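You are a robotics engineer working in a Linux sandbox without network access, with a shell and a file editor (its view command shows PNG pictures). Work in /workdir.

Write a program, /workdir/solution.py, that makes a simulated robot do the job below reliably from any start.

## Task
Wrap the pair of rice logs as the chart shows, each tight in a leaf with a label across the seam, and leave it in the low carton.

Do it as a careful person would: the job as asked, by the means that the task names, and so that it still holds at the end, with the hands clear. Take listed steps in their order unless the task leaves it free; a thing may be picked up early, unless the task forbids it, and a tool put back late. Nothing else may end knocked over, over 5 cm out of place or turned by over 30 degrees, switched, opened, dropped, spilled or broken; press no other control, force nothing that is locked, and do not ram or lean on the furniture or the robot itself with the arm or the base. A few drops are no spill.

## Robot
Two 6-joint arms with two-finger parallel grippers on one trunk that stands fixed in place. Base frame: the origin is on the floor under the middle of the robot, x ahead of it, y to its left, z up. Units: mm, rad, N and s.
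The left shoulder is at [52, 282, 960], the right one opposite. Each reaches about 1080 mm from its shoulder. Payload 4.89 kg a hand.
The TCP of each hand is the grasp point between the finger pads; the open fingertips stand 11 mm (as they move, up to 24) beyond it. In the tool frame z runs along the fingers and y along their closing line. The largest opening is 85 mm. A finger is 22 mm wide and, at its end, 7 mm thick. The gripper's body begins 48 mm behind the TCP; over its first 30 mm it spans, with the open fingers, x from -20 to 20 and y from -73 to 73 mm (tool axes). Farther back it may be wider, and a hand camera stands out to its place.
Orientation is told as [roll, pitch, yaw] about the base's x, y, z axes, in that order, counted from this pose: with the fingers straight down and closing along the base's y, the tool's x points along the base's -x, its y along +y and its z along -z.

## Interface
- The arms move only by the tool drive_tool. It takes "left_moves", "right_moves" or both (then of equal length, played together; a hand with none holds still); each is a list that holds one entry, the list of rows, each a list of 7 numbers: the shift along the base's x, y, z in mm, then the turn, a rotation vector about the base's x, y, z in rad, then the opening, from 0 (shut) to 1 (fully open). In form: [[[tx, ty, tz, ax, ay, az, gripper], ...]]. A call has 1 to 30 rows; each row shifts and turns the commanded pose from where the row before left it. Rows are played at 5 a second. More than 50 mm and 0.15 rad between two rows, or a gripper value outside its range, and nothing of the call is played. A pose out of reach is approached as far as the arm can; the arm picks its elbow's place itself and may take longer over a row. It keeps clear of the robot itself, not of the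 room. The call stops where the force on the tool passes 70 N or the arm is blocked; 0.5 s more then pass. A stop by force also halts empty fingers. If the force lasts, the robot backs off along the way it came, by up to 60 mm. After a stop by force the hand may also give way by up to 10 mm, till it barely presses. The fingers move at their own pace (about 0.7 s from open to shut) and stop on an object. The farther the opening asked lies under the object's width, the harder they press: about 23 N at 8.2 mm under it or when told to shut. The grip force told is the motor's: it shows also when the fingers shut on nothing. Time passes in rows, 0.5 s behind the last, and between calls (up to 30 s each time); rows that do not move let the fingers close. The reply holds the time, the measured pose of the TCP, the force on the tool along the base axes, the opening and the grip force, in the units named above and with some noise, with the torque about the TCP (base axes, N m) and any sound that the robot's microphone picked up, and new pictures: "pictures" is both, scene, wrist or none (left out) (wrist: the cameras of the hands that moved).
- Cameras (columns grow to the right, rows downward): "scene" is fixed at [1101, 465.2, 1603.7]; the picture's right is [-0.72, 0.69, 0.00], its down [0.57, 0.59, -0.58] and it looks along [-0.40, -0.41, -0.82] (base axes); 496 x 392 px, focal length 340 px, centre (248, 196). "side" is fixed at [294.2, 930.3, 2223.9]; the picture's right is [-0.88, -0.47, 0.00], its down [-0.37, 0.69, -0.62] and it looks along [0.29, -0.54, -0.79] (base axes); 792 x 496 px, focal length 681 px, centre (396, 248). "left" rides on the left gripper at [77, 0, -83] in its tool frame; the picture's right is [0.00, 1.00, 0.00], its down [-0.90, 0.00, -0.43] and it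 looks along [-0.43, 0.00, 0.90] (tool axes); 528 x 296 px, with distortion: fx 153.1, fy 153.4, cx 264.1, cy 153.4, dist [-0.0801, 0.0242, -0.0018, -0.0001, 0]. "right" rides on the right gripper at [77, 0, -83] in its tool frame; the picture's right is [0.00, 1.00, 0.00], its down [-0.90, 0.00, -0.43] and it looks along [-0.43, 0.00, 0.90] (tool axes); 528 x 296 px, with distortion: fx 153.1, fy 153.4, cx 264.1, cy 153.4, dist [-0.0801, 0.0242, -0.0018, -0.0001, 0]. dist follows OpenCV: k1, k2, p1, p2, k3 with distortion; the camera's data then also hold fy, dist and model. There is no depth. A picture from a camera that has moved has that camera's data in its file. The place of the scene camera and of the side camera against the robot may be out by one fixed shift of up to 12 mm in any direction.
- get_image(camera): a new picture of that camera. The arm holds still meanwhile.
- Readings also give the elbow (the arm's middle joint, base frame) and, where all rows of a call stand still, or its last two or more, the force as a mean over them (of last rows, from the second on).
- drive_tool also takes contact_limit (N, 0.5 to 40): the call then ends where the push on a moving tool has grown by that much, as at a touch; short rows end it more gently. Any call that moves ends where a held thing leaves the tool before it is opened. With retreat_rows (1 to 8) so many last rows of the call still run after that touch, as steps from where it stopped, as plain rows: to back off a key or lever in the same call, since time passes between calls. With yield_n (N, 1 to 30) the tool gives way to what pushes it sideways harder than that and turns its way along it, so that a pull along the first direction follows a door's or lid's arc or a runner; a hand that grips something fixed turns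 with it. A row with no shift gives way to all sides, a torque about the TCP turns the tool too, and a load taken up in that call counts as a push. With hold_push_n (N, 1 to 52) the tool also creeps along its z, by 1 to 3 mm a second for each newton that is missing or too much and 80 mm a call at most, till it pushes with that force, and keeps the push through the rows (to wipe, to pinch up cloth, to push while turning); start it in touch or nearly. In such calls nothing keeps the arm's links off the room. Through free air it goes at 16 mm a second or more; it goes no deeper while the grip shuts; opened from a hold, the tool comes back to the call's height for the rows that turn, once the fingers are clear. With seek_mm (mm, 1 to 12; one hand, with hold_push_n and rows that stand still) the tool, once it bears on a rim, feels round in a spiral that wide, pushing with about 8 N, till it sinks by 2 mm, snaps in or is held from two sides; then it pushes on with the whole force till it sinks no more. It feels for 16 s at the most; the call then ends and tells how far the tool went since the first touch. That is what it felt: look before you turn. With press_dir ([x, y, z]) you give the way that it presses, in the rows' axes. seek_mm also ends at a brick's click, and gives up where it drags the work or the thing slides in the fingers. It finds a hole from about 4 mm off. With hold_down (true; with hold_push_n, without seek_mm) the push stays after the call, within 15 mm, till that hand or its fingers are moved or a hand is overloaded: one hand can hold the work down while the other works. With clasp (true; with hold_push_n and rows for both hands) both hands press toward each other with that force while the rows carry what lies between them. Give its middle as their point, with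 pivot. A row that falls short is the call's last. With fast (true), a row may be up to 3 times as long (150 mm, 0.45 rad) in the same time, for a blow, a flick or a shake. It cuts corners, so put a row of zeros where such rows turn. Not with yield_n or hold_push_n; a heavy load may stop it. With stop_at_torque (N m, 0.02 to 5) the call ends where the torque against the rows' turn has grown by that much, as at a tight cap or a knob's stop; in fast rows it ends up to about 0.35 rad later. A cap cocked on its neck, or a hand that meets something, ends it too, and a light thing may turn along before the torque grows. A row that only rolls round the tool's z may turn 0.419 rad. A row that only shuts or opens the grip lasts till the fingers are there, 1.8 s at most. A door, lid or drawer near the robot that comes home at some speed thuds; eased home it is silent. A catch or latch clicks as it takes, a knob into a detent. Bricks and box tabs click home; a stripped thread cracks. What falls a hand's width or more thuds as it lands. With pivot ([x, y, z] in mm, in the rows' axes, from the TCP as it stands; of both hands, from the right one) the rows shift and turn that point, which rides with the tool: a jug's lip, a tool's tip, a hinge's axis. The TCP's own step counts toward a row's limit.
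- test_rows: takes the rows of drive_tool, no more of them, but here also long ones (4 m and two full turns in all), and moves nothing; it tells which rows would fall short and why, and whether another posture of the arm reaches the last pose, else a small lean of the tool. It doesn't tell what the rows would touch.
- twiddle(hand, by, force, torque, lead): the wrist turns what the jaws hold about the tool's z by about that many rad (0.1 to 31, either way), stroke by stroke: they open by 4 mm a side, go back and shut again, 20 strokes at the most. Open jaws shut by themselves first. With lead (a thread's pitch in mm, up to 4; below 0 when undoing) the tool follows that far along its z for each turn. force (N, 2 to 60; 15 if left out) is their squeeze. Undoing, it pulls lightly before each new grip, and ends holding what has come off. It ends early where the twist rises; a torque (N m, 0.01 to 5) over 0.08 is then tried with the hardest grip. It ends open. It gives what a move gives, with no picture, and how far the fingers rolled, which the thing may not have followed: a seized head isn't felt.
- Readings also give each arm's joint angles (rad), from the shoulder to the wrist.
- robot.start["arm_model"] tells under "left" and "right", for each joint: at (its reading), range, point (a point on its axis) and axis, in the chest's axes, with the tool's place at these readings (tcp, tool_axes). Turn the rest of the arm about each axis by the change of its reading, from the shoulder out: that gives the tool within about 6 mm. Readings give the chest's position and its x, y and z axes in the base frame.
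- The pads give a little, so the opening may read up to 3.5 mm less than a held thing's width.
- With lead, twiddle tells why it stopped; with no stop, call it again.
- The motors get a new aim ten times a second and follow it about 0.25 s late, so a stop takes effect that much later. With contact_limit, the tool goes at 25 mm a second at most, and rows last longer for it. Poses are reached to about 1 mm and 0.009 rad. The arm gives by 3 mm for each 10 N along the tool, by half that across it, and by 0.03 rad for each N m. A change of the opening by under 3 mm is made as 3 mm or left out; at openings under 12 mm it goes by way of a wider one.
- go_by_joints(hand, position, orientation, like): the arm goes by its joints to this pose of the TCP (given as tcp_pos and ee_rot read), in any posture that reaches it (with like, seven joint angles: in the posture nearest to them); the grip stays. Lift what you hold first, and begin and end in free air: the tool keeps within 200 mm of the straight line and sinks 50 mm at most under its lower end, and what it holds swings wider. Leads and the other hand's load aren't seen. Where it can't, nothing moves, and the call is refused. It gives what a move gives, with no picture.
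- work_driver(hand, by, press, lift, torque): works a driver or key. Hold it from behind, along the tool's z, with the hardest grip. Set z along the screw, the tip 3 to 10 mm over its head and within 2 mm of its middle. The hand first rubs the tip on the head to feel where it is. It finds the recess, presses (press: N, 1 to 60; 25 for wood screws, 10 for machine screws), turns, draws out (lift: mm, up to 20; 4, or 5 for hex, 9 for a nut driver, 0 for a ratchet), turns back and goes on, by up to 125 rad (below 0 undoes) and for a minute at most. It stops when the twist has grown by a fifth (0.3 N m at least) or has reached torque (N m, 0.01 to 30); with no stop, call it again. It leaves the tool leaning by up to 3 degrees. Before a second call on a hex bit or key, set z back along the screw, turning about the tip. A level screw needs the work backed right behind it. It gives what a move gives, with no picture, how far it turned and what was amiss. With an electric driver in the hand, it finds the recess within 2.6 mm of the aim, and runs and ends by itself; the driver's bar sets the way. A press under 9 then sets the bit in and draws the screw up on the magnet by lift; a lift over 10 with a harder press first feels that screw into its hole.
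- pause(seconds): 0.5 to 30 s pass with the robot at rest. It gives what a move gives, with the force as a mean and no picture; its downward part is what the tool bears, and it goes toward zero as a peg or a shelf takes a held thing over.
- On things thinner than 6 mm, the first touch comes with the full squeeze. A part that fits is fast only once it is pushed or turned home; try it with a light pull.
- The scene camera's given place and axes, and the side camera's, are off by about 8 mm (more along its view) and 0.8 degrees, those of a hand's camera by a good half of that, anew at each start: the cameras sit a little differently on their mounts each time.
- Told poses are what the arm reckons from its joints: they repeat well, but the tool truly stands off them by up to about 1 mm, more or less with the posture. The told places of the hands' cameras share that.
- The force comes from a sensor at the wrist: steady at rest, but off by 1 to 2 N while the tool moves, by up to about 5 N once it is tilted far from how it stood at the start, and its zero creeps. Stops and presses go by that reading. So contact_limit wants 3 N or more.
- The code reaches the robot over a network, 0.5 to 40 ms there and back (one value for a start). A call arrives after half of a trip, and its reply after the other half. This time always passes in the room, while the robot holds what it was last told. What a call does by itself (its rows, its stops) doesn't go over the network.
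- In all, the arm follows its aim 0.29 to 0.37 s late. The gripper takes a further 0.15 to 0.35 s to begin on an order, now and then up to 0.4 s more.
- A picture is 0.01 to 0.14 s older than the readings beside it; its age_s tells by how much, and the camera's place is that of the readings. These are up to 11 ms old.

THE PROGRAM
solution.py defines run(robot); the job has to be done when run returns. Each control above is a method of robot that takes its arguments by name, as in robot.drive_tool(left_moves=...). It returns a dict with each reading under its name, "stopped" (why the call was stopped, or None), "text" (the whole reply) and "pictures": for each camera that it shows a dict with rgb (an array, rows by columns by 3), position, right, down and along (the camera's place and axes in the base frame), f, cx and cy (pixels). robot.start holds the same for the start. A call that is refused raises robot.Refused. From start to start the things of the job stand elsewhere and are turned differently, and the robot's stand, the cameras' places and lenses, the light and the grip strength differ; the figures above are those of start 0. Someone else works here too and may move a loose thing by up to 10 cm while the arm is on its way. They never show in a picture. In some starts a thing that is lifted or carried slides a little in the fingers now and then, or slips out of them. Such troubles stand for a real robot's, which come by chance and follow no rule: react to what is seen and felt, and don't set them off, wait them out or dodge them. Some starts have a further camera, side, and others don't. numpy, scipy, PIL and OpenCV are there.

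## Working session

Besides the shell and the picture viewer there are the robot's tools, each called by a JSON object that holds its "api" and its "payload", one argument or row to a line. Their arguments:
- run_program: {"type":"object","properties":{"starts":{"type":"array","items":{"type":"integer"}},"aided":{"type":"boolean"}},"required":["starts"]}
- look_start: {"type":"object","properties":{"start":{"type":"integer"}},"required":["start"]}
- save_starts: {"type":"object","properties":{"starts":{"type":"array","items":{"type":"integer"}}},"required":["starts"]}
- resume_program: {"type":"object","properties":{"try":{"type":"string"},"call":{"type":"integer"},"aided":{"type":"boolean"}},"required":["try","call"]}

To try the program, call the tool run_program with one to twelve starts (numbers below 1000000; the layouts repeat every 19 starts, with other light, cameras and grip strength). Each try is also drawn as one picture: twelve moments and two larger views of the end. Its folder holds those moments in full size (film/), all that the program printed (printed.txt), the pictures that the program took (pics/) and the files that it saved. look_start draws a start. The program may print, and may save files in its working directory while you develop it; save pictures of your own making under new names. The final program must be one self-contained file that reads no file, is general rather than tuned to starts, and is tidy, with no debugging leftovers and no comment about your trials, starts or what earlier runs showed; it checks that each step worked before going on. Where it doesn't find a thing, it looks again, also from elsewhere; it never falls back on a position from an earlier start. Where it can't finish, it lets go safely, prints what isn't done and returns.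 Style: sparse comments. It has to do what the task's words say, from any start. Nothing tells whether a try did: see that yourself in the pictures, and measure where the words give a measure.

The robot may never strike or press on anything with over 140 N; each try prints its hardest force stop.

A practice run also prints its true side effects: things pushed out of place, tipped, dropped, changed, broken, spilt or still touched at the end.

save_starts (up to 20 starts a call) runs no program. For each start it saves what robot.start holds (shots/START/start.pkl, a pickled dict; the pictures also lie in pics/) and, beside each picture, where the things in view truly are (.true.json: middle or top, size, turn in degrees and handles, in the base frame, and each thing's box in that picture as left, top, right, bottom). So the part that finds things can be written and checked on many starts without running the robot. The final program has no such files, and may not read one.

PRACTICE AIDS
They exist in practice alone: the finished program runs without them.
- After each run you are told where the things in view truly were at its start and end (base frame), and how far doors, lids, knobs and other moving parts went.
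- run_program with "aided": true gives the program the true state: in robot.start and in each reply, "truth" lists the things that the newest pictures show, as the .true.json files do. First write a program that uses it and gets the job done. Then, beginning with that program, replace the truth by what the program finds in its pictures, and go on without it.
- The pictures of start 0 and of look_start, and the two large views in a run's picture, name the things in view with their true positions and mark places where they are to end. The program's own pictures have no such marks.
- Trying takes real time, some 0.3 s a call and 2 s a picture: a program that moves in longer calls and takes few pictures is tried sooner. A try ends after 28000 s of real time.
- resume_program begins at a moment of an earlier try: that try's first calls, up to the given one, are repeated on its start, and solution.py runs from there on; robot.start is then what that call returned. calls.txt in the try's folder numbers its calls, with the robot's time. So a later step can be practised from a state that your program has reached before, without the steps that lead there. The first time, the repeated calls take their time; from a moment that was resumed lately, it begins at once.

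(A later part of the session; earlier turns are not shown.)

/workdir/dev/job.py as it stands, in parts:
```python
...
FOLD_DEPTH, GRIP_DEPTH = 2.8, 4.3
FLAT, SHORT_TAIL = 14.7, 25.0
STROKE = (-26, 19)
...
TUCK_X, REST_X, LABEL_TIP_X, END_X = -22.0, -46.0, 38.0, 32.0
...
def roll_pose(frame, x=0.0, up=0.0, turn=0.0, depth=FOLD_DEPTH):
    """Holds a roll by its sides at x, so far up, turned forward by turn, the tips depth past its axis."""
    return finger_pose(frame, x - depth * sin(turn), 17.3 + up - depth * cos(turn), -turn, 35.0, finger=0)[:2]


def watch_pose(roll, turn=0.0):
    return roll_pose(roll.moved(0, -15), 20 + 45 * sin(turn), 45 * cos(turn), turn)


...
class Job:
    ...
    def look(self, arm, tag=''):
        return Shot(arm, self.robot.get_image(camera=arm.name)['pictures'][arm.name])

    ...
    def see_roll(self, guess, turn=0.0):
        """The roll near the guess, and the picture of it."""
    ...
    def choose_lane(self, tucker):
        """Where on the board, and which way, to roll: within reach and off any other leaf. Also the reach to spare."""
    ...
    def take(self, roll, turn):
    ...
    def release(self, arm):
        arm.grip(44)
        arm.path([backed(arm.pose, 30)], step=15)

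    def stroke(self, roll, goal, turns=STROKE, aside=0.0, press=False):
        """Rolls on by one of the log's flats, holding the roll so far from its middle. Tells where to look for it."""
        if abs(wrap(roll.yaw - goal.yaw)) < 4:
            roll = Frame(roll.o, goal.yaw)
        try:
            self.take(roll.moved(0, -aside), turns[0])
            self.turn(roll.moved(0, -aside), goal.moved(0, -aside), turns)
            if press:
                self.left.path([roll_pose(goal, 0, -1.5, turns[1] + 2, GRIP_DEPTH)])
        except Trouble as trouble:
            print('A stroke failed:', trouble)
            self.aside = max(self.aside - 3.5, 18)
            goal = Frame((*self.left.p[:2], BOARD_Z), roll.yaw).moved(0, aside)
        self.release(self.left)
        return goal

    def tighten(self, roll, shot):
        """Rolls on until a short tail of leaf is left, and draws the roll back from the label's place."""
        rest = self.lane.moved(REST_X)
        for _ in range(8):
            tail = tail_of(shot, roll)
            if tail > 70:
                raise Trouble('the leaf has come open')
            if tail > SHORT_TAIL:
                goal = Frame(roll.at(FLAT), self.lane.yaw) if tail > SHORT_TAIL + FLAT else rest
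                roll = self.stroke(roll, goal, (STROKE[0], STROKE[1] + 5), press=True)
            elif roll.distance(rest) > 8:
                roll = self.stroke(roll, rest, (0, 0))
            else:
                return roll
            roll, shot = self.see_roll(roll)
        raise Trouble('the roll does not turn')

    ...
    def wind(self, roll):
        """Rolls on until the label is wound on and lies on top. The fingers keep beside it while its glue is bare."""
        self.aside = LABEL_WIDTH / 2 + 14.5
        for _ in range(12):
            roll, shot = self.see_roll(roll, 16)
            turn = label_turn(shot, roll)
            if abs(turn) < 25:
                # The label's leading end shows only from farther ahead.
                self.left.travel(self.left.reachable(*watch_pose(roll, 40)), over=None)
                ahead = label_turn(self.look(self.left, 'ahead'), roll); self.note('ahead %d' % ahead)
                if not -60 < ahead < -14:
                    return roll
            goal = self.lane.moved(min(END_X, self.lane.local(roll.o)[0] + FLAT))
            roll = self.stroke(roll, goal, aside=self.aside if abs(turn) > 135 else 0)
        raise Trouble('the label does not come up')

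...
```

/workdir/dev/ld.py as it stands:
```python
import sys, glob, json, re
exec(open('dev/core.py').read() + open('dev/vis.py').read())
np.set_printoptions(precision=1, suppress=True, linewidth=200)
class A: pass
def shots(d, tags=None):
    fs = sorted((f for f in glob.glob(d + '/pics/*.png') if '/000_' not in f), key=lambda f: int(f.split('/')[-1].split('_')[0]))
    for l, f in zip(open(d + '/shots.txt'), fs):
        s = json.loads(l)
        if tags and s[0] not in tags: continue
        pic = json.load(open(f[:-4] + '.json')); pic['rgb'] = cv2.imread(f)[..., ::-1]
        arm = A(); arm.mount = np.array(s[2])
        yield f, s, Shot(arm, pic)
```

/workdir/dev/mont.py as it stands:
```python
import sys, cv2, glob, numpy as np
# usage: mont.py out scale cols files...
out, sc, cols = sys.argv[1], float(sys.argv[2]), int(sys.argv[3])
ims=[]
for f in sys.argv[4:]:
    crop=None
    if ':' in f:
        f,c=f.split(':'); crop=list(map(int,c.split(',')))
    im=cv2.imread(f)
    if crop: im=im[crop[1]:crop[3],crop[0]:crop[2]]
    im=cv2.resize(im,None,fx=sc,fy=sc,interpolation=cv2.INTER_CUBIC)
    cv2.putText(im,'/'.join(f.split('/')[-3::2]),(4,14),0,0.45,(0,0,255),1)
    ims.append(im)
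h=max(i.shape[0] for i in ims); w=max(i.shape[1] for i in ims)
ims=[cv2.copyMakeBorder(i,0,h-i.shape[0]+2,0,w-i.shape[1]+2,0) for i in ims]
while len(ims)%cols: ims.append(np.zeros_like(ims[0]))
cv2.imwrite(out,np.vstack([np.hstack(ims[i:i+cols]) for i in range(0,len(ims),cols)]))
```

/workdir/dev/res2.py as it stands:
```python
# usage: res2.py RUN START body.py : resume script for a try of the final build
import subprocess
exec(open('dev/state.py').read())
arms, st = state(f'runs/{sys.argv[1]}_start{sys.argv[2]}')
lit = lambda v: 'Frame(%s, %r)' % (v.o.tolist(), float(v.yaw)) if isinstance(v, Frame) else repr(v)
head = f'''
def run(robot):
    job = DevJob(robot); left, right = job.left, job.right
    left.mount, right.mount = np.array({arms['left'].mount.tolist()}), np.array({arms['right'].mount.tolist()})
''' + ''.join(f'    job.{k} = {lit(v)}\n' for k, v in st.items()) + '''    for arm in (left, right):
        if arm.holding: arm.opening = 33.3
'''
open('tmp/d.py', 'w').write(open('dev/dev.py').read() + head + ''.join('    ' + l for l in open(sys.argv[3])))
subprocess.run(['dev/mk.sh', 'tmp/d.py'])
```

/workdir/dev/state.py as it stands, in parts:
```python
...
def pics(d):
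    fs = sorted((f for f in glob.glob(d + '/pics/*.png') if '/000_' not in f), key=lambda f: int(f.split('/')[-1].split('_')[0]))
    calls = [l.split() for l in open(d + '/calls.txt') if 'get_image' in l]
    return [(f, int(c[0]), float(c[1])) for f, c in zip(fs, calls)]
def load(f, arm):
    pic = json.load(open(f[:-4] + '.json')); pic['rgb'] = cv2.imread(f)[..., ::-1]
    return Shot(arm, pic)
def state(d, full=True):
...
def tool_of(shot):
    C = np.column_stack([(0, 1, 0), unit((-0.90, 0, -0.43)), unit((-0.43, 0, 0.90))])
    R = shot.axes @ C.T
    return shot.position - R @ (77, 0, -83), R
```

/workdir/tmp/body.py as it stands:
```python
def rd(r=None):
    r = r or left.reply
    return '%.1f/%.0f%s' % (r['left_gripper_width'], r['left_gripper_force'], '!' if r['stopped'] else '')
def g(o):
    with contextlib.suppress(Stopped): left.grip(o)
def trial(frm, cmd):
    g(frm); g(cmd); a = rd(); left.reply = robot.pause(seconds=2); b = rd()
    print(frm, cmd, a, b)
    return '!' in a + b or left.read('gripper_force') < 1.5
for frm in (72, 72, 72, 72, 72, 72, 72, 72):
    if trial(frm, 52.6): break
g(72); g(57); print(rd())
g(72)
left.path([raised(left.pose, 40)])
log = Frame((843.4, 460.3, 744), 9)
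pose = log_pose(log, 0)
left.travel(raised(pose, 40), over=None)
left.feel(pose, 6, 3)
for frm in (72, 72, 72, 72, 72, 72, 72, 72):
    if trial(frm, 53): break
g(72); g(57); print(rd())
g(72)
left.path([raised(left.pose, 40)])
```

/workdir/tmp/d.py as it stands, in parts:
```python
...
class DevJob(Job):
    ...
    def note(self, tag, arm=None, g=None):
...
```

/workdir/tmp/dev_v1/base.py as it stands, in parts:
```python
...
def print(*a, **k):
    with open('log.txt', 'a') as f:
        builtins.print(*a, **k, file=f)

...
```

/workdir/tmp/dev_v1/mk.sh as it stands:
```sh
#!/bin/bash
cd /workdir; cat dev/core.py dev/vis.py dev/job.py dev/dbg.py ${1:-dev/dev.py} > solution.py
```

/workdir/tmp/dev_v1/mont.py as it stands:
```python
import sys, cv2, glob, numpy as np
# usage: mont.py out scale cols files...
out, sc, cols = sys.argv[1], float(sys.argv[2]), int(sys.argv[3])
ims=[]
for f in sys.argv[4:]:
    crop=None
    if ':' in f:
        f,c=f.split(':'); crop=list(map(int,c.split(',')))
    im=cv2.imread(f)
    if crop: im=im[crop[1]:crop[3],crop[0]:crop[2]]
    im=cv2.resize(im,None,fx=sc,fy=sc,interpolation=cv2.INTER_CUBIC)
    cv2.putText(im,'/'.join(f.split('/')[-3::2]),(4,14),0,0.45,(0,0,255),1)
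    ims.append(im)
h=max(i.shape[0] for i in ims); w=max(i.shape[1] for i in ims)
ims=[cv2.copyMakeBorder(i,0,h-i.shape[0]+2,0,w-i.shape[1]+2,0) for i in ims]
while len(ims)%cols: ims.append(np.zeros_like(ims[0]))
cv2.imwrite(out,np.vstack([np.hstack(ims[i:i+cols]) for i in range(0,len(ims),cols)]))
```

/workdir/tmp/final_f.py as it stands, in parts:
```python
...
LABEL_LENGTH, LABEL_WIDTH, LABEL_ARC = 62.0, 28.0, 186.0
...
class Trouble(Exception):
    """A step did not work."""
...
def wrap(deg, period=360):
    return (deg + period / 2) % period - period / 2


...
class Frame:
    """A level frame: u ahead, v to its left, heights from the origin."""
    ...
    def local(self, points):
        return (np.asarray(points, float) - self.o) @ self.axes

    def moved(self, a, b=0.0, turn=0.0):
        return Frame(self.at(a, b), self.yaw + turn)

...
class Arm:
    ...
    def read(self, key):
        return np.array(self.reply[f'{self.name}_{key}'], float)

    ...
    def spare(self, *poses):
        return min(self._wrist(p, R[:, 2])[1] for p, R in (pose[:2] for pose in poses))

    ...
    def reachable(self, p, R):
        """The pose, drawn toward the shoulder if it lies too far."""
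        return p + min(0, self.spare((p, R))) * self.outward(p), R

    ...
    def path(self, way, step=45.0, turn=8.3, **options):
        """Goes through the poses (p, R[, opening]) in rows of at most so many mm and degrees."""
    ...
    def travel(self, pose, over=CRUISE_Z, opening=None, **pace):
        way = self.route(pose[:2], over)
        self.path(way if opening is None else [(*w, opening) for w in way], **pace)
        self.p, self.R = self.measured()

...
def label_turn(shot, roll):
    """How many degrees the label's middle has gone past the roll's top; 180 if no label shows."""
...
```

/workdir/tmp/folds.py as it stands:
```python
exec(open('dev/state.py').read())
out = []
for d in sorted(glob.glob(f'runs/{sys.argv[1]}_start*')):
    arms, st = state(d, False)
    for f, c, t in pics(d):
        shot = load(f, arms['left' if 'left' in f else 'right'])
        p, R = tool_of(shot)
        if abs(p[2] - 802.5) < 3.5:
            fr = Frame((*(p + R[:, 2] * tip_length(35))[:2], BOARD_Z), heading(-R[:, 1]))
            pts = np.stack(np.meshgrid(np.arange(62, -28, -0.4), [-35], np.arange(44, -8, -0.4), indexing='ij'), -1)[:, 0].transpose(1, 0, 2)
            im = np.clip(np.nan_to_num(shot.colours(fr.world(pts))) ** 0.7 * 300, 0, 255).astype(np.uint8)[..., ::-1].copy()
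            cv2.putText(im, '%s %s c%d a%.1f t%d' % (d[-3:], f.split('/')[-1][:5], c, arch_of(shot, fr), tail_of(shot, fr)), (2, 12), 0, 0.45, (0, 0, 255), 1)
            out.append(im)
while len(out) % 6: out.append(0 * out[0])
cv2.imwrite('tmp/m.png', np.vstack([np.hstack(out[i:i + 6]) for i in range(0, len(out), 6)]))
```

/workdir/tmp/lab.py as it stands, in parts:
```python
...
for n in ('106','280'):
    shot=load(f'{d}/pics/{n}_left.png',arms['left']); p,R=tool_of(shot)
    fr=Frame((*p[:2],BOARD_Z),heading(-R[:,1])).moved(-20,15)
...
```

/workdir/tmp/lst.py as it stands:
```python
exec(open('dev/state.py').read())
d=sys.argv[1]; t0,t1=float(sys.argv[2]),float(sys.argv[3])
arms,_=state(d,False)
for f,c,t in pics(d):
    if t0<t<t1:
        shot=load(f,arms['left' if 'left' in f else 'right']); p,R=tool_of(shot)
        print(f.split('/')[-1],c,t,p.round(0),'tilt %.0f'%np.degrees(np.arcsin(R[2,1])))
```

```bash
cd /workdir && cut -c1-200 runs/090_start425/log.txt
```

```text
[791.2 145.6 765. ] -100
roll [-6.7 -3.4] yaw 0.7 tail 14 turn 180 fit 1.00 0.83 | in(-27/-26 h14 b-5) out(8/10 h0 b-0) top 36 log(-8 -5 h18) box 34 label(45/45 h0 b-2)(-17/-18 h0 b-3)
take t443 Fz2 w35.7 g12
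hung t446 Fz1 w35.1 g10 | in(-5/-5 h30 b-2) out(9/8 h0 b4) top 39 log(9 -2 h20) box 50 label(46/45 h0 b0)(-13/-11 h14 b1)
roll [-5.   0.8] yaw 0.5 tail 14 turn 180 fit 1.00 0.78 | in(-25/-26 h14 b-1) out(9/9 h0 b4) top 36 log(-5 -0 h17) box 33 label(46/45 h2 b1)(-16/-16 h0 b1)
take t456 Fz2 w35.7 g11
hung t458 Fz1 w35.7 g12 | in(-3/-2 h31 b-1) out(10/10 h0 b4) top 37 log(11 -0 h19) box 49 label(47/46 h1 b1)(-9/-9 h15 b1)
roll [-3.5  1.3] yaw 0.7 tail 15 turn 148 fit 1.00 0.66 | in(-24/-24 h15 b0) out(10/11 h0 b5) top 36 log(-3 0 h18) box 33 label(16/17 h36 b3)(-15/-15 h0 b1)
take t468 Fz2 w36.0 g12
hung t470 Fz2 w36.0 g12 | in(-1/-0 h32 b-1) out(11/11 h0 b4) top 37 log(13 0 h18) box 49 label(42/42 h17 b1)(-8/-7 h15 b1)
roll [-2.6  1.6] yaw 0.8 tail 16 turn 163 fit 1.00 0.72 | in(-23/-23 h15 b-0) out(11/12 h0 b5) top 36 log(-2 1 h17) box 33 label(20/21 h36 b2)(-14/-14 h0 b1)
take t480 Fz5 w36.0 g15
hung t482 Fz1 w35.7 g14 | in(-2/1 h31 b-1) out(11/11 h0 b4) top 38 log(13 0 h18) box 50 label(42/42 h16 b1)(-8/-8 h15 b1)
roll [-2.2  1.7] yaw 0.7 tail 15 turn 166 fit 1.00 0.73 | in(-23/-23 h16 b-0) out(11/12 h0 b5) top 36 log(-2 1 h17) box 33 label(20/21 h36 b2)(-14/-15 h0 b1)
take t492 Fz2 w36.0 g14
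hung t494 Fz1 w35.7 g14 | in(-1/2 h31 b-1) out(11/12 h0 b4) top 37 log(14 0 h19) box 51 label(42/41 h18 b0)(-8/-8 h16 b1)
```

```bash
cd /workdir && cat > tmp/b.py <<'E'
job.labels = [-27.0]
job.lane = job.choose_lane(left)[0]
job.labelled = True
turn0 = job.turn
def turn(a, b, t):
    turn0(a, b, t); job.note('hung', left, job.lane)
job.turn = turn
roll = job.lane.moved(-6)
for aside in (28.5, -28.5, -28.5, 28.5):
    roll, shot = job.see_roll(roll, 16)
    print('spare', left.spare(roll_pose(roll.moved(0, -aside), 0, 0, -26), roll_pose(roll.moved(15, -aside), 0, 0, 19)))
    goal = job.lane.moved(min(END_X, job.lane.local(roll.o)[0] + FLAT))
    roll = job.stroke(roll, goal, aside=aside)
job.see_roll(roll, 16)
E
python3 dev/res2.py 089 425 tmp/b.py
```

```text
(no output)
```

{"api": "resume_program", "payload": {
  "try": "089_start425",
  "call": 237,
  "aided": true
}}

```text
start 425: the program ran to its end; ended at 486 s after 38 calls; force stops 0; side effects: none; picture: runs/091_start425/film.png
truly, at the start (base frame, mm): low carton top [764.0, -217.0, 744.0], turned -103.0 degrees; long banana leaf middle [805.0, 191.0, 765.0], its own corners [[892.0, 215.0, 765.0], [728.0, 237.0, 765.0], [719.0, 167.0, 765.0], [883.0, 146.0, 765.0]], 100% lying open; long banana leaf middle [790.0, 72.0, 765.0], its own corners [[876.0, 96.0, 765.0], [713.0, 118.0, 765.0], [703.0, 48.0, 765.0], [867.0, 27.0, 765.0]], 100% lying open; sticky rice log middle [735.0, 380.0, 760.0], turned 18.0 degrees; sticky rice log middle [802.0, 402.0, 760.0], turned 18.0 degrees; sticky label middle [891.0, -197.0, 834.0], its own corners [[868.0, -202.0, 858.0], [888.0, -221.0, 858.0], [913.0, -193.0, 809.0], [893.0, -174.0, 809.0]], 71% lying open; sticky label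 middle [931.0, -234.0, 834.0], its own corners [[908.0, -238.0, 858.0], [928.0, -257.0, 858.0], [953.0, -229.0, 809.0], [933.0, -211.0, 809.0]], 73% lying open; low carton middle [764.0, -217.0, 760.0], turned -103.0 degrees; label holder middle [957.0, -165.0, 791.0], turned -42.0 degrees; small blue tray middle [769.0, 391.0, 745.0], turned -72.0 degrees
truly, at the end (base frame, mm): low carton top [764.0, -217.0, 744.0], turned -103.0 degrees; long banana leaf middle [756.0, -245.0, 762.0], its own corners [[792.0, -258.0, 782.0], [787.0, -256.0, 745.0], [719.0, -241.0, 744.0], [725.0, -238.0, 782.0]], 27% lying open; long banana leaf middle [786.0, 119.0, 784.0], its own corners [[825.0, 125.0, 769.0], [817.0, 109.0, 802.0], [750.0, 127.0, 803.0], [757.0, 141.0, 770.0]], 26% lying open; sticky rice log middle [783.0, 116.0, 783.0], turned 76.0 degrees; sticky label middle [757.0, -241.0, 772.0], its own corners [[776.0, -226.0, 760.0], [749.0, -220.0, 759.0], [738.0, -256.0, 761.0], [765.0, -263.0, 760.0]], 73% lying open; sticky label middle [785.0, 122.0, 773.0], its own corners [[793.0, 94.0, 766.0], [765.0, 101.0, 765.0], [775.0, 136.0, 795.0], [802.0, 129.0, 795.0]], 69% lying open; wrapping board middle [825.0, 128.0, 752.0], turned -97.0 degrees; low carton middle [764.0, -217.0, 760.0], turned -103.0 degrees; label holder middle [957.0, -165.0, 791.0], turned -42.0 degrees; small blue tray middle [769.0, 391.0, 745.0], turned -72.0 degrees; wrapping chart middle [1076.0, 281.0, 873.0], turned -83.0 degrees
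```

```bash
cd /workdir && cut -c1-200 runs/091_start425/log.txt; cat > tmp/b.py <<'E'
job.labels = [-27.0]
job.lane = job.choose_lane(left)[0]
job.labelled = True
roll = job.lane.moved(-6)
for more in (0, 26, 0, 0):
    roll, shot = job.see_roll(roll, 16)
    goal = job.lane.moved(min(END_X, job.lane.local(roll.o)[0] + FLAT))
    job.take(roll.moved(0, -28.5), -26)
    job.turn(roll.moved(0, -28.5), goal.moved(0, -28.5), STROKE)
    if more:
        left.path([roll_pose(goal.moved(FLAT * t / 45, -28.5), 0, max(0, t - 8) / 4, 19 + t, GRIP_DEPTH) for t in np.linspace(0, more, 5)[1:]])
    job.note('hung', left, job.lane)
    job.release(left)
    roll = goal
job.see_roll(roll, 16)
E
python3 dev/res2.py 089 425 tmp/b.py
```

```text
roll [-6.7 -3.3] yaw 0.8 tail 14 turn 180 fit 1.00 0.85 | in(-27/-26 h14 b-5) out(8/10 h0 b-0) top 36 log(-8 -5 h18) box 34 label(45/45 h0 b-2)(-17/-18 h0 b-3)
spare 134.72939665091656
take t443 Fz2 w35.7 g11
hung t445 Fz1 w35.1 g11 | in(-6/-5 h29 b-3) out(10/10 h0 b3) top 38 log(9 -2 h19) box 48 label(47/47 h2 b-0)(-11/-10 h13 b-0)
roll [-4.3 -0.1] yaw 0.9 tail 16 turn 180 fit 1.00 0.87 | in(-25/-26 h14 b-2) out(10/10 h0 b3) top 36 log(-5 -1 h17) box 33 label(23/22 h35 b1)(-15/-15 h0 b-0)
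spare 76.06956681141469
take t455 Fz2 w35.7 g9
hung t458 Fz1 w35.1 g12 | in(-1/-6 h29 b-2) out(12/10 h0 b2) top 36 label(47/47 h4 b-2)(-10/-10 h13 b-0)
roll [-0.5 -0.2] yaw -1.9 tail 15 turn 180 fit 1.00 0.73 | in(-20/-24 h16 b-1) out(13/10 h0 b2) top 36 log(-2 -2 h17) box 33 label(30/28 h32 b-2)(-14/-14 h0 b0)
spare 79.5982313078623
take t468 Fz4 w36.0 g12
hung t470 Fz1 w35.1 g10 | in(4/-1 h31 b-0) out(16/11 h0 b1) top 37 log(15 -3 h18) box 48 label(50/48 h2 b-3)(-7/-5 h16 b0)
roll [15.   0.6] yaw -3.1 tail 16 turn 180 fit 1.00 0.80 | in(5/-1 h33 b-2) out(15/10 h0 b2) top 38 log(16 -3 h19) box 48 label(51/48 h2 b-3)(-6/-4 h18 b-0)
spare 131.3464151317079
take t480 Fz4 w36.0 g15
hung t482 Fz2 w36.0 g14 | in(33/29 h38 b-2) out(15/11 h7 b2) top 41 log(32 -3 h18) box 37 label(51/48 h0 b-4)(14/16 h32 b0)
roll [29.5  0.7] yaw -3.2 tail 15 turn 180 fit 1.00 0.76 | in(32/25 h38 b-3) out(14/10 h4 b2) top 39 log(31 -3 h18) box 36 label(51/48 h0 b-4)(12/14 h30 b-0)
```

{"api": "resume_program", "payload": {
  "try": "089_start425",
  "call": 237,
  "aided": true
}}

```text
start 425: the program ran to its end; ended at 490 s after 39 calls; force stops 0; side effects: none; picture: runs/092_start425/film.png
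truly, at the start (base frame, mm): low carton top [764.0, -217.0, 744.0], turned -103.0 degrees; long banana leaf middle [805.0, 191.0, 765.0], its own corners [[892.0, 215.0, 765.0], [728.0, 237.0, 765.0], [719.0, 167.0, 765.0], [883.0, 146.0, 765.0]], 100% lying open; long banana leaf middle [790.0, 72.0, 765.0], its own corners [[876.0, 96.0, 765.0], [713.0, 118.0, 765.0], [703.0, 48.0, 765.0], [867.0, 27.0, 765.0]], 100% lying open; sticky rice log middle [735.0, 380.0, 760.0], turned 18.0 degrees; sticky rice log middle [802.0, 402.0, 760.0], turned 18.0 degrees; sticky label middle [891.0, -197.0, 834.0], its own corners [[868.0, -202.0, 858.0], [888.0, -221.0, 858.0], [913.0, -193.0, 809.0], [893.0, -174.0, 809.0]], 71% lying open; sticky label middle [931.0, -234.0, 834.0], its own corners [[908.0, -238.0, 858.0], [928.0, -257.0, 858.0], [953.0, -229.0, 809.0], [933.0, -211.0, 809.0]], 73% lying open; low carton middle [764.0, -217.0, 760.0], turned -103.0 degrees; label holder middle [957.0, -165.0, 791.0], turned -42.0 degrees; small blue tray middle [769.0, 391.0, 745.0], turned -72.0 degrees
truly, at the end (base frame, mm): low carton top [764.0, -217.0, 744.0], turned -103.0 degrees; long banana leaf middle [756.0, -245.0, 762.0], its own corners [[792.0, -258.0, 782.0], [787.0, -256.0, 745.0], [719.0, -241.0, 744.0], [725.0, -238.0, 782.0]], 27% lying open; long banana leaf middle [793.0, 148.0, 778.0], its own corners [[826.0, 128.0, 765.0], [828.0, 160.0, 782.0], [759.0, 173.0, 781.0], [758.0, 140.0, 765.0]], 28% lying open; sticky rice log middle [790.0, 147.0, 783.0], turned -102.0 degrees; sticky label middle [757.0, -241.0, 772.0], its own corners [[776.0, -226.0, 760.0], [749.0, -220.0, 759.0], [738.0, -256.0, 761.0], [765.0, -263.0, 760.0]], 73%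 lying open; sticky label middle [789.0, 135.0, 775.0], its own corners [[800.0, 113.0, 797.0], [772.0, 117.0, 797.0], [780.0, 162.0, 765.0], [807.0, 157.0, 765.0]], 82% lying open; wrapping board middle [825.0, 128.0, 752.0], turned -97.0 degrees; small blue tray middle [769.0, 391.0, 745.0], turned -72.0 degrees; low carton middle [764.0, -217.0, 760.0], turned -103.0 degrees; label holder middle [957.0, -165.0, 791.0], turned -42.0 degrees; wrapping chart middle [1076.0, 281.0, 873.0], turned -83.0 degrees
```

```bash
cd /workdir && cut -c1-200 runs/092_start425/log.txt
```

```text
roll [-6.7 -3.4] yaw 0.7 tail 14 turn 180 fit 1.00 0.85 | in(-27/-26 h14 b-5) out(8/10 h0 b-0) top 36 log(-8 -5 h18) box 34 label(45/45 h0 b-2)(-17/-18 h0 b-3)
take t445 Fz2 w35.1 g11
hung t447 Fz0 w35.1 g11 | in(-4/-4 h30 b-1) out(11/10 h0 b4) top 38 log(10 -0 h19) box 48 label(47/47 h3 b0)(-10/-9 h14 b1)
roll [-4.9  0.2] yaw 0.7 tail 16 turn 166 fit 1.00 0.66 | in(-24/-26 h14 b0) out(11/10 h0 b4) top 36 log(-5 -0 h17) box 33 label(17/19 h36 b2)(-15/-15 h0 b1)
take t457 Fz3 w35.7 g11
hung t461 Fz-3 w35.7 g12 | in(12/14 h38 b-0) out(9/8 h3 b4) top 41 log(20 -1 h21) box 44 label(47/47 h0 b1)(-1/-0 h26 b1)
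roll [-5.8  1.6] yaw 0.2 tail 15 turn 180 fit 1.00 0.81 | in(-25/-27 h14 b0) out(9/9 h3 b4) top 37 log(-6 -0 h18) box 37 label(24/26 h37 b2)(-16/-16 h0 b1)
take t471 Fz3 w36.0 g15
hung t473 Fz1 w35.7 g14 | in(-5/-2 h30 b-1) out(10/10 h0 b4) top 38 log(10 -1 h18) box 48 label(46/46 h6 b-0)(-10/-10 h14 b0)
roll [-5.2  1.1] yaw -0.5 tail 15 turn 180 fit 1.00 0.80 | in(-25/-26 h14 b-0) out(10/9 h3 b4) top 37 log(-5 -1 h18) box 37 label(25/26 h36 b1)(-15/-15 h0 b1)
take t484 Fz2 w35.7 g12
hung t486 Fz1 w35.1 g12 | in(-4/-1 h31 b-2) out(11/11 h0 b3) top 39 log(12 -2 h19) box 47 label(47/47 h9 b-1)(-9/-9 h14 b-1)
roll [-0.1  0. ] yaw 0.2 tail 15 turn 180 fit 1.00 0.78 | in(-21/-21 h16 b-1) out(11/11 h0 b3) top 36 log(-1 -1 h18) box 33 label(31/32 h32 b0)(-14/-14 h0 b-0)
```

```bash
cd /workdir && python3 - <<'E'
s=open('dev/job.py').read()
s=s.replace("self.left.path([roll_pose(goal, 0, -1.5, turns[1] + 2, GRIP_DEPTH)])","self.left.path([roll_pose(goal.moved(0, -aside), 0, -1.5, turns[1] + 2, GRIP_DEPTH)])")
open('dev/job.py','w').write(s)
E
cat > tmp/b.py <<'E'
job.labels = [-27.0]
job.lane = job.choose_lane(left)[0]
job.labelled = True
rel = job.release
def release(arm):
    job.note('hung', left, job.lane); rel(arm)
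job.release = release
roll = job.lane.moved(-6)
for aside, press in ((28.5, 0), (28.5, 1), (28.5, 1), (28.5, 0)):
    roll, shot = job.see_roll(roll, 16)
    goal = job.lane.moved(min(END_X, job.lane.local(roll.o)[0] + FLAT))
    roll = job.stroke(roll, goal, (-26, 19 + 5 * press), aside=aside, press=press)
job.see_roll(roll, 16)
E
python3 dev/res2.py 089 425 tmp/b.py
```

```text
(no output)
```

{"api": "resume_program", "payload": {
  "try": "089_start425",
  "call": 237,
  "aided": true
}}

```text
start 425: the program ran to its end; ended at 492 s after 40 calls; force stops 0; side effects: none; picture: runs/093_start425/film.png
truly, at the start (base frame, mm): low carton top [764.0, -217.0, 744.0], turned -103.0 degrees; long banana leaf middle [805.0, 191.0, 765.0], its own corners [[892.0, 215.0, 765.0], [728.0, 237.0, 765.0], [719.0, 167.0, 765.0], [883.0, 146.0, 765.0]], 100% lying open; long banana leaf middle [790.0, 72.0, 765.0], its own corners [[876.0, 96.0, 765.0], [713.0, 118.0, 765.0], [703.0, 48.0, 765.0], [867.0, 27.0, 765.0]], 100% lying open; sticky rice log middle [735.0, 380.0, 760.0], turned 18.0 degrees; sticky rice log middle [802.0, 402.0, 760.0], turned 18.0 degrees; sticky label middle [891.0, -197.0, 834.0], its own corners [[868.0, -202.0, 858.0], [888.0, -221.0, 858.0], [913.0, -193.0, 809.0], [893.0, -174.0, 809.0]], 71% lying open; sticky label middle [931.0, -234.0, 834.0], its own corners [[908.0, -238.0, 858.0], [928.0, -257.0, 858.0], [953.0, -229.0, 809.0], [933.0, -211.0, 809.0]], 73% lying open; low carton middle [764.0, -217.0, 760.0], turned -103.0 degrees; label holder middle [957.0, -165.0, 791.0], turned -42.0 degrees; small blue tray middle [769.0, 391.0, 745.0], turned -72.0 degrees
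truly, at the end (base frame, mm): low carton top [764.0, -217.0, 744.0], turned -103.0 degrees; long banana leaf middle [756.0, -245.0, 762.0], its own corners [[792.0, -258.0, 782.0], [787.0, -256.0, 745.0], [719.0, -241.0, 744.0], [725.0, -238.0, 782.0]], 27% lying open; long banana leaf middle [794.0, 149.0, 778.0], its own corners [[828.0, 128.0, 765.0], [829.0, 162.0, 781.0], [761.0, 173.0, 780.0], [759.0, 139.0, 765.0]], 29% lying open; sticky rice log middle [794.0, 147.0, 782.0], turned 71.0 degrees; sticky label middle [757.0, -241.0, 772.0], its own corners [[776.0, -226.0, 760.0], [749.0, -220.0, 759.0], [738.0, -256.0, 761.0], [765.0, -263.0, 760.0]], 73% lying open; sticky label middle [791.0, 137.0, 776.0], its own corners [[804.0, 124.0, 801.0], [776.0, 127.0, 801.0], [781.0, 162.0, 765.0], [809.0, 157.0, 765.0]], 64% lying open; wrapping board middle [825.0, 128.0, 752.0], turned -97.0 degrees; small blue tray middle [769.0, 391.0, 745.0], turned -72.0 degrees; low carton middle [764.0, -217.0, 760.0], turned -103.0 degrees; label holder middle [957.0, -165.0, 791.0], turned -42.0 degrees; wrapping chart middle [1076.0, 281.0, 873.0], turned -83.0 degrees
```

```bash
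cd /workdir && cut -c1-200 runs/093_start425/log.txt; sed -i 's/((28.5, 0), (28.5, 1), (28.5, 1), (28.5, 0))/((28.5, 0), (-28.5, 1), (-28.5, 1), (28.5, 0))/' tmp/b.py && python3 dev/res2.py 089 425 tmp/b.py
```

```text
roll [-6.7 -3.4] yaw 0.7 tail 14 turn 180 fit 1.00 0.85 | in(-27/-26 h14 b-5) out(8/10 h0 b-0) top 36 log(-8 -5 h18) box 34 label(45/45 h0 b-2)(-17/-18 h0 b-3)
take t445 Fz2 w35.7 g12
hung t447 Fz1 w35.1 g11 | in(-6/-5 h30 b-3) out(10/9 h0 b3) top 38 log(9 -2 h19) box 49 label(46/46 h2 b-0)(-12/-11 h13 b-1)
roll [-3.3  0.4] yaw -0.1 tail 15 turn 180 fit 1.00 0.77 | in(-25/-26 h14 b-2) out(9/10 h0 b3) top 36 log(-5 -1 h18) box 33 label(27/25 h33 b1)(-15/-16 h0 b-0)
take t457 Fz2 w35.7 g12
hung t461 Fz4 w35.7 g11 | in(1/1 h32 b-2) out(10/11 h0 b4) top 38 log(14 -1 h18) box 49 label(47/47 h0 b2)(-7/-7 h17 b-0)
roll [-3.6  0.4] yaw 1.0 tail 15 turn 180 fit 1.00 0.85 | in(-25/-25 h14 b-1) out(10/12 h1 b4) top 36 log(-3 0 h17) box 33 label(23/26 h36 b2)(-14/-15 h0 b0)
take t472 Fz2 w35.7 g11
hung t475 Fz3 w35.7 g11 | in(-0/2 h32 b-2) out(10/11 h0 b4) top 37 log(13 1 h18) box 48 label(47/46 h3 b2)(-7/-7 h16 b1)
roll [-4.7  0.5] yaw 1.0 tail 15 turn 180 fit 1.00 0.85 | in(-26/-25 h14 b-0) out(10/11 h1 b4) top 36 log(-5 2 h17) box 33 label(22/24 h36 b3)(-15/-15 h0 b1)
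take t486 Fz2 w35.7 g11
hung t488 Fz1 w35.1 g12 | in(-3/-0 h30 b-1) out(11/11 h0 b4) top 36 log(12 2 h18) box 48 label(42/43 h17 b1)(-8/-8 h14 b1)
roll [-2.   1.5] yaw 0.7 tail 16 turn 157 fit 1.00 0.71 | in(-23/-22 h16 b-0) out(11/12 h0 b4) top 36 log(-2 3 h17) box 33 label(19/21 h36 b2)(-14/-14 h0 b1)
```

{"api": "resume_program", "payload": {
  "try": "089_start425",
  "call": 237,
  "aided": true
}}

```text
start 425: the program ran to its end; ended at 488 s after 40 calls; force stops 0; side effects: none; picture: runs/094_start425/film.png
truly, at the start (base frame, mm): low carton top [764.0, -217.0, 744.0], turned -103.0 degrees; long banana leaf middle [805.0, 191.0, 765.0], its own corners [[892.0, 215.0, 765.0], [728.0, 237.0, 765.0], [719.0, 167.0, 765.0], [883.0, 146.0, 765.0]], 100% lying open; long banana leaf middle [790.0, 72.0, 765.0], its own corners [[876.0, 96.0, 765.0], [713.0, 118.0, 765.0], [703.0, 48.0, 765.0], [867.0, 27.0, 765.0]], 100% lying open; sticky rice log middle [735.0, 380.0, 760.0], turned 18.0 degrees; sticky rice log middle [802.0, 402.0, 760.0], turned 18.0 degrees; sticky label middle [891.0, -197.0, 834.0], its own corners [[868.0, -202.0, 858.0], [888.0, -221.0, 858.0], [913.0, -193.0, 809.0], [893.0, -174.0, 809.0]], 71% lying open; sticky label middle [931.0, -234.0, 834.0], its own corners [[908.0, -238.0, 858.0], [928.0, -257.0, 858.0], [953.0, -229.0, 809.0], [933.0, -211.0, 809.0]], 73% lying open; low carton middle [764.0, -217.0, 760.0], turned -103.0 degrees; label holder middle [957.0, -165.0, 791.0], turned -42.0 degrees; small blue tray middle [769.0, 391.0, 745.0], turned -72.0 degrees
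truly, at the end (base frame, mm): low carton top [764.0, -217.0, 744.0], turned -103.0 degrees; long banana leaf middle [756.0, -245.0, 762.0], its own corners [[792.0, -258.0, 782.0], [787.0, -256.0, 745.0], [719.0, -241.0, 744.0], [725.0, -238.0, 782.0]], 27% lying open; long banana leaf middle [784.0, 115.0, 786.0], its own corners [[824.0, 127.0, 782.0], [813.0, 96.0, 798.0], [745.0, 110.0, 798.0], [756.0, 141.0, 783.0]], 28% lying open; sticky rice log middle [782.0, 113.0, 783.0], turned 80.0 degrees; sticky label middle [757.0, -241.0, 772.0], its own corners [[776.0, -226.0, 760.0], [749.0, -220.0, 759.0], [738.0, -256.0, 761.0], [765.0, -263.0, 760.0]], 73% lying open; sticky label middle [785.0, 123.0, 779.0], its own corners [[795.0, 103.0, 765.0], [767.0, 109.0, 765.0], [770.0, 122.0, 802.0], [798.0, 117.0, 802.0]], 53% lying open; wrapping board middle [825.0, 128.0, 752.0], turned -97.0 degrees; low carton middle [764.0, -217.0, 760.0], turned -103.0 degrees; label holder middle [957.0, -165.0, 791.0], turned -42.0 degrees; small blue tray middle [769.0, 391.0, 745.0], turned -72.0 degrees; wrapping chart middle [1076.0, 281.0, 873.0], turned -83.0 degrees
```

```bash
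cd /workdir && cut -c1-200 runs/094_start425/log.txt
```

```text
roll [-6.7 -3.4] yaw 0.8 tail 14 turn 180 fit 1.00 0.86 | in(-27/-26 h14 b-5) out(8/10 h0 b-0) top 36 log(-8 -5 h18) box 34 label(45/45 h0 b-2)(-17/-18 h0 b-3)
take t443 Fz2 w35.7 g9
hung t445 Fz1 w35.1 g8 | in(-6/-5 h29 b-2) out(9/9 h0 b3) top 38 log(9 -2 h19) box 48 label(46/46 h0 b0)(-12/-11 h13 b-0)
roll [-4.9 -0.4] yaw 0.6 tail 13 turn 180 fit 1.00 0.81 | in(-25/-26 h14 b-1) out(9/10 h0 b3) top 36 log(-5 -1 h17) box 33 label(46/46 h3 b0)(-15/-16 h0 b0)
take t455 Fz2 w35.1 g15
hung t458 Fz3 w35.1 g15 | in(1/-2 h31 b-1) out(10/10 h0 b3) top 37 label(46/47 h0 b-0)(-9/-9 h16 b0)
roll [11.8  1.1] yaw 1.3 tail 16 turn 180 fit 1.00 0.76 | in(-0/-1 h32 b-2) out(10/10 h0 b3) top 37 log(13 -2 h19) box 46 label(46/47 h0 b-0)(-8/-8 h17 b-0)
take t468 Fz3 w34.5 g11
hung t471 Fz2 w34.5 g10 | in(33/32 h37 b-3) out(9/9 h9 b1) top 38 log(29 -2 h18) box 42 label(45/45 h1 b-2)(14/16 h34 b-1)
roll [22.8  0.9] yaw 3.3 tail 15 turn 180 fit 1.00 0.83 | in(21/21 h36 b-4) out(7/7 h3 b1) top 38 log(24 -3 h18) box 36 label(43/44 h6 b-2)(7/6 h28 b-3)
take t481 Fz2 w35.1 g15
hung t483 Fz1 w35.7 g16 | in(46/44 h33 b-4) out(14/15 h18 b1) top 37 log(34 -3 h17) box 49 label(41/40 h0 b-3)(28/29 h38 b-3)
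roll [32.9  0.3] yaw 0.8 tail 14 turn -112 fit 1.00 0.56 | in(45/43 h33 b-5) out(13/11 h18 b1) top 37 log(34 -3 h18) box 47 label(41/40 h0 b-3)(27/27 h37 b-3)
```

```bash
cd /workdir && python3 - <<'E'
s=open('dev/job.py').read()
old=s[s.index("        self.aside = LABEL_WIDTH / 2 + 14.5\n"):s.index("        raise Trouble('the label does not come up')")]
new='''        self.aside, end, goal = LABEL_WIDTH / 2 + 14.5, 1, roll
        for _ in range(12):
            roll, shot = self.see_roll(goal, 16)
            turn = label_turn(shot, roll)
            if abs(turn) < 25:
                # The label's leading end shows only from farther ahead.
                self.left.travel(self.left.reachable(*watch_pose(roll, 40)), over=None)
                ahead = label_turn(self.look(self.left, 'ahead'), roll); self.note('ahead %d' % ahead)
                if not -60 < ahead < -14:
                    return roll
            # A roll that has fallen back is taken by its other end, if that is in reach, and pressed down.
            fallen = roll.local(goal.o)[0] > 6
            goal = self.lane.moved(min(END_X, self.lane.local(roll.o)[0] + FLAT))
            if self.left.spare(roll_pose(goal.moved(0, self.aside), turn=STROKE[1] + 7)) < 5:
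                end = 1
            elif fallen:
                end = -end
            bare = abs(turn) > 135
            goal = self.stroke(roll, goal, aside=end * self.aside if bare else 0, press=bare and fallen)
'''
s=s.replace(old,new)
old=s[s.index("        if abs(wrap(roll.yaw - goal.yaw)) < 4:\n"):s.index("        except Trouble as trouble:\n            print('A stroke")]
new='''        if abs(wrap(roll.yaw - goal.yaw)) < 4:
            roll = Frame(roll.o, goal.yaw)
        start, end = roll.moved(0, -aside), goal.moved(0, -aside)
        try:
            self.take(start, turns[0])
            self.turn(start, end, (turns[0], turns[1] + 5 * press))
            if press:
                self.left.path([roll_pose(end, 0, -1.5, turns[1] + 7, GRIP_DEPTH)])
'''
s=s.replace(old,new)
s=s.replace("roll = self.stroke(roll, goal, (STROKE[0], STROKE[1] + 5), press=True)","roll = self.stroke(roll, goal, press=True)")
open('dev/job.py','w').write(s)
E
python3 tmp/folds.py 089; for s in 421 431; do python3 tmp/lst.py runs/089_start$s 45 420 | awk '{printf "%s:%s:%s ", $1,$2,$3}' | sed 's/_left.png/L/g;s/_right.png/R/g'; echo; done
```

```text
035L:28:47.9 038L:30:52.4 052L:41:69.2 062L:49:88.2 071L:56:97.6 073L:58:101.2 087L:69:116.8 097L:77:135.8 105L:84:144.7 113L:91:155.7 115L:93:159.0 128L:104:175.1 138L:112:194.2 149L:121:218.7 158L:129:230.2 168L:138:244.2 171R:141:248.8 183L:151:271.3 202L:168:305.8 211L:176:318.0 219L:184:330.3 228L:192:343.4 237L:200:357.4 245L:208:371.9 248L:210:373.5 254L:216:383.2 260L:222:392.2 263L:224:396.0 265L:226:400.0 277L:237:418.0 
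035L:28:47.8 038L:30:53.2 052L:41:72.0 062L:49:91.1 076L:59:116.8 087L:68:131.3 091R:71:135.8 102L:80:154.5 122L:97:186.8 131L:105:197.9 140L:113:209.1 149L:121:220.9 158L:129:234.8 167L:137:245.8 169L:139:247.5 172R:142:255.3 179R:148:264.7 186R:154:273.4 189L:157:279.9 191L:159:284.4 202L:169:300.1 205L:171:304.4 217L:182:322.7 220R:185:331.2 229R:193:348.7 242L:204:379.1 251L:213:393.3 254R:216:397.6 265L:226:418.2 
```

View /workdir/tmp/m.png

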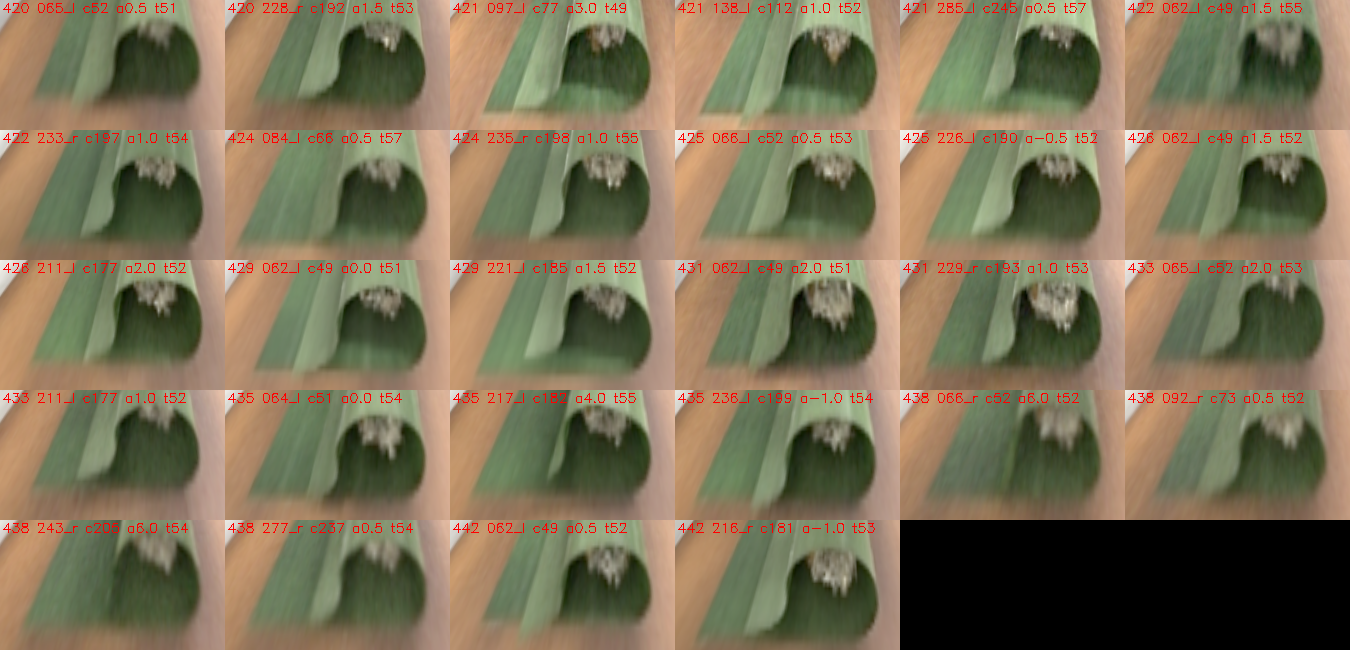

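```bash
cd /workdir && A=runs/089_start421/pics; B=runs/089_start431/pics; python3 dev/mont.py tmp/m.png 1.25 3 $A/052_left.png:100,30,430,260 $A/062_left.png:100,30,430,260 $A/071_left.png:100,30,430,260 $B/191_left.png:100,30,430,260 $B/202_left.png:100,30,430,260 $B/205_left.png:100,30,430,260; sed -n 47,56p runs/089_start421/calls.txt | tr '\n' ';'; echo; sed -n 157,172p runs/089_start431/calls.txt | tr '\n' ';'; python3 tmp/lst.py runs/089_start421 80 100;  python3 tmp/lst.py runs/089_start431 275 325
```

```text
47 86.8 s drive_tool;48 88.1 s drive_tool;49 88.2 s get_image;50 89.8 s drive_tool;51 90.7 s drive_tool;52 92.0 s drive_tool;53 93.4 s drive_tool;54 94.5 s drive_tool;55 97.6 s drive_tool;56 97.6 s get_image;
157 279.9 s get_image;158 284.3 s drive_tool;159 284.4 s get_image;160 285.8 s drive_tool;161 288.0 s drive_tool;162 289.4 s drive_tool;163 290.6 s drive_tool;164 292.2 s drive_tool;165 293.4 s drive_tool;166 294.4 s drive_tool;167 295.4 s drive_tool;168 300.0 s drive_tool;169 300.1 s get_image;170 304.4 s drive_tool;171 304.4 s get_image;172 305.9 s drive_tool;062_left.png 49 88.2 [839. 230. 807.] tilt -1
071_left.png 56 97.6 [ 824.  284. 1035.] tilt -0
189_left.png 157 279.9 [ 785.  102. 1035.] tilt 0
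191_left.png 159 284.4 [804. 288. 850.] tilt -0
202_left.png 169 300.1 [ 785.  101. 1035.] tilt 0
205_left.png 171 304.4 [740. 304. 850.] tilt -0
217_left.png 182 322.7 [806. -66. 864.] tilt -0
```

View /workdir/tmp/m.png

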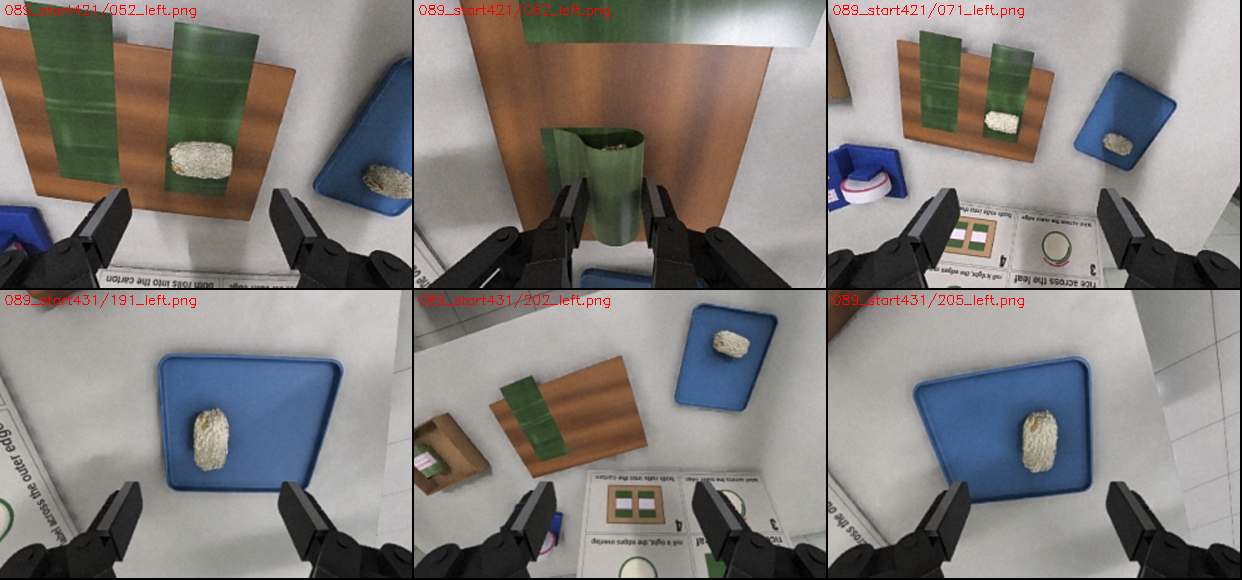

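```bash
cd /workdir && cat > tmp/fz.py <<'E'
exec(open('dev/state.py').read())
for r in sys.argv[1:]:
  for d in sorted(glob.glob(f'runs/{r}_start*')):
    s=''
    for f,c,t in pics(d):
        pic=json.load(open(f[:-4]+'.json')); sh=A(); sh.position=np.array(pic['position']); sh.axes=np.column_stack([pic[k] for k in ('right','down','along')])
        p,R=tool_of(sh)
        if 795<p[2]<815: s+=' %.1f(%.0f)'%(p[2],np.degrees(np.arcsin(R[2,1])))
    print(d[5:],s)
E
python3 tmp/fz.py 055 086 089; python3 - <<'E'
import json,glob
out=[]
for f in sorted(glob.glob('/workdir/runs/0[48][059]_start*/trace.txt')):
    for l in open(f):
        r=json.loads(l)
        if r[1][:3]==['grip','clamp','fold']: out.append(r[4][2])
print(sorted(out))
E
```

```text
055_start361  802.7(0) 802.1(0)
055_start362  802.7(-2) 802.3(0) 801.8(-0)
055_start363  802.6(0) 801.5(-0)
055_start364  801.6(0) 801.5(-0)
055_start367  801.5(0) 802.5(0)
055_start368  801.5(0) 801.7(0)
055_start371  802.3(0) 801.9(0)
055_start373  802.1(0) 802.0(-0)
055_start375  802.1(0) 801.6(-0)
055_start376  802.3(0) 801.8(0)
055_start378  801.5(0) 802.3(-0) 802.1(0)
055_start379  801.7(-0) 802.5(-0)
086_start407  801.4(-0) 801.6(-0) 801.8(-0)
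086_start408  801.6(0) 800.9(-0) 801.5(0)
086_start409  801.7(0) 801.3(0)
086_start410  800.7(0) 801.3(0) 801.4(0)
086_start411  801.0(0) 802.2(-0)
086_start412  801.1(-0) 802.5(0) 801.7(-0)
086_start413  801.6(-0) 801.8(0) 801.7(-0)
086_start414  801.5(-0) 801.0(0)
086_start415  801.1(-0) 801.9(-0)
086_start416  802.3(-0) 802.1(-0)
086_start417  800.9(-0) 801.5(-0)
086_start418  801.8(-0) 801.7(-0)
089_start420  801.3(-0) 801.9(0)
089_start421  807.4(-1) 800.6(0) 802.1(-0) 800.6(0)
089_start422  801.3(-0) 802.0(-0)
089_start424  806.7(-1) 801.7(-0) 801.9(0)
089_start425  801.7(0) 801.4(-0)
089_start426  802.0(0) 801.6(0)
089_start429  801.4(0) 801.9(0)
089_start431  801.6(0) 802.0(0)
089_start433  801.6(-0) 801.7(0)
089_start435  801.3(-0) 802.6(-0) 800.9(-0)
089_start438  802.2(-2) 801.1(-2) 802.3(0) 801.0(0)
089_start442  800.9(-0) 801.3(-0)
[-0.7, -0.7, -0.7, -0.6, -0.6, -0.5, -0.4, -0.4, -0.4, -0.4, -0.3, -0.3, -0.3, -0.2, -0.2, -0.2, -0.2, -0.1, -0.1, -0.1, -0.1, -0.0, -0.0, -0.0, -0.0, 0.1, 0.1, 0.2, 0.2, 0.3, 0.3, 0.3, 0.4, 0.4, 0.4, 0.4, 0.4, 0.4, 0.5, 0.5, 0.6, 0.7, 0.8, 0.8, 0.9, 1.1, 1.3, 1.5]
```

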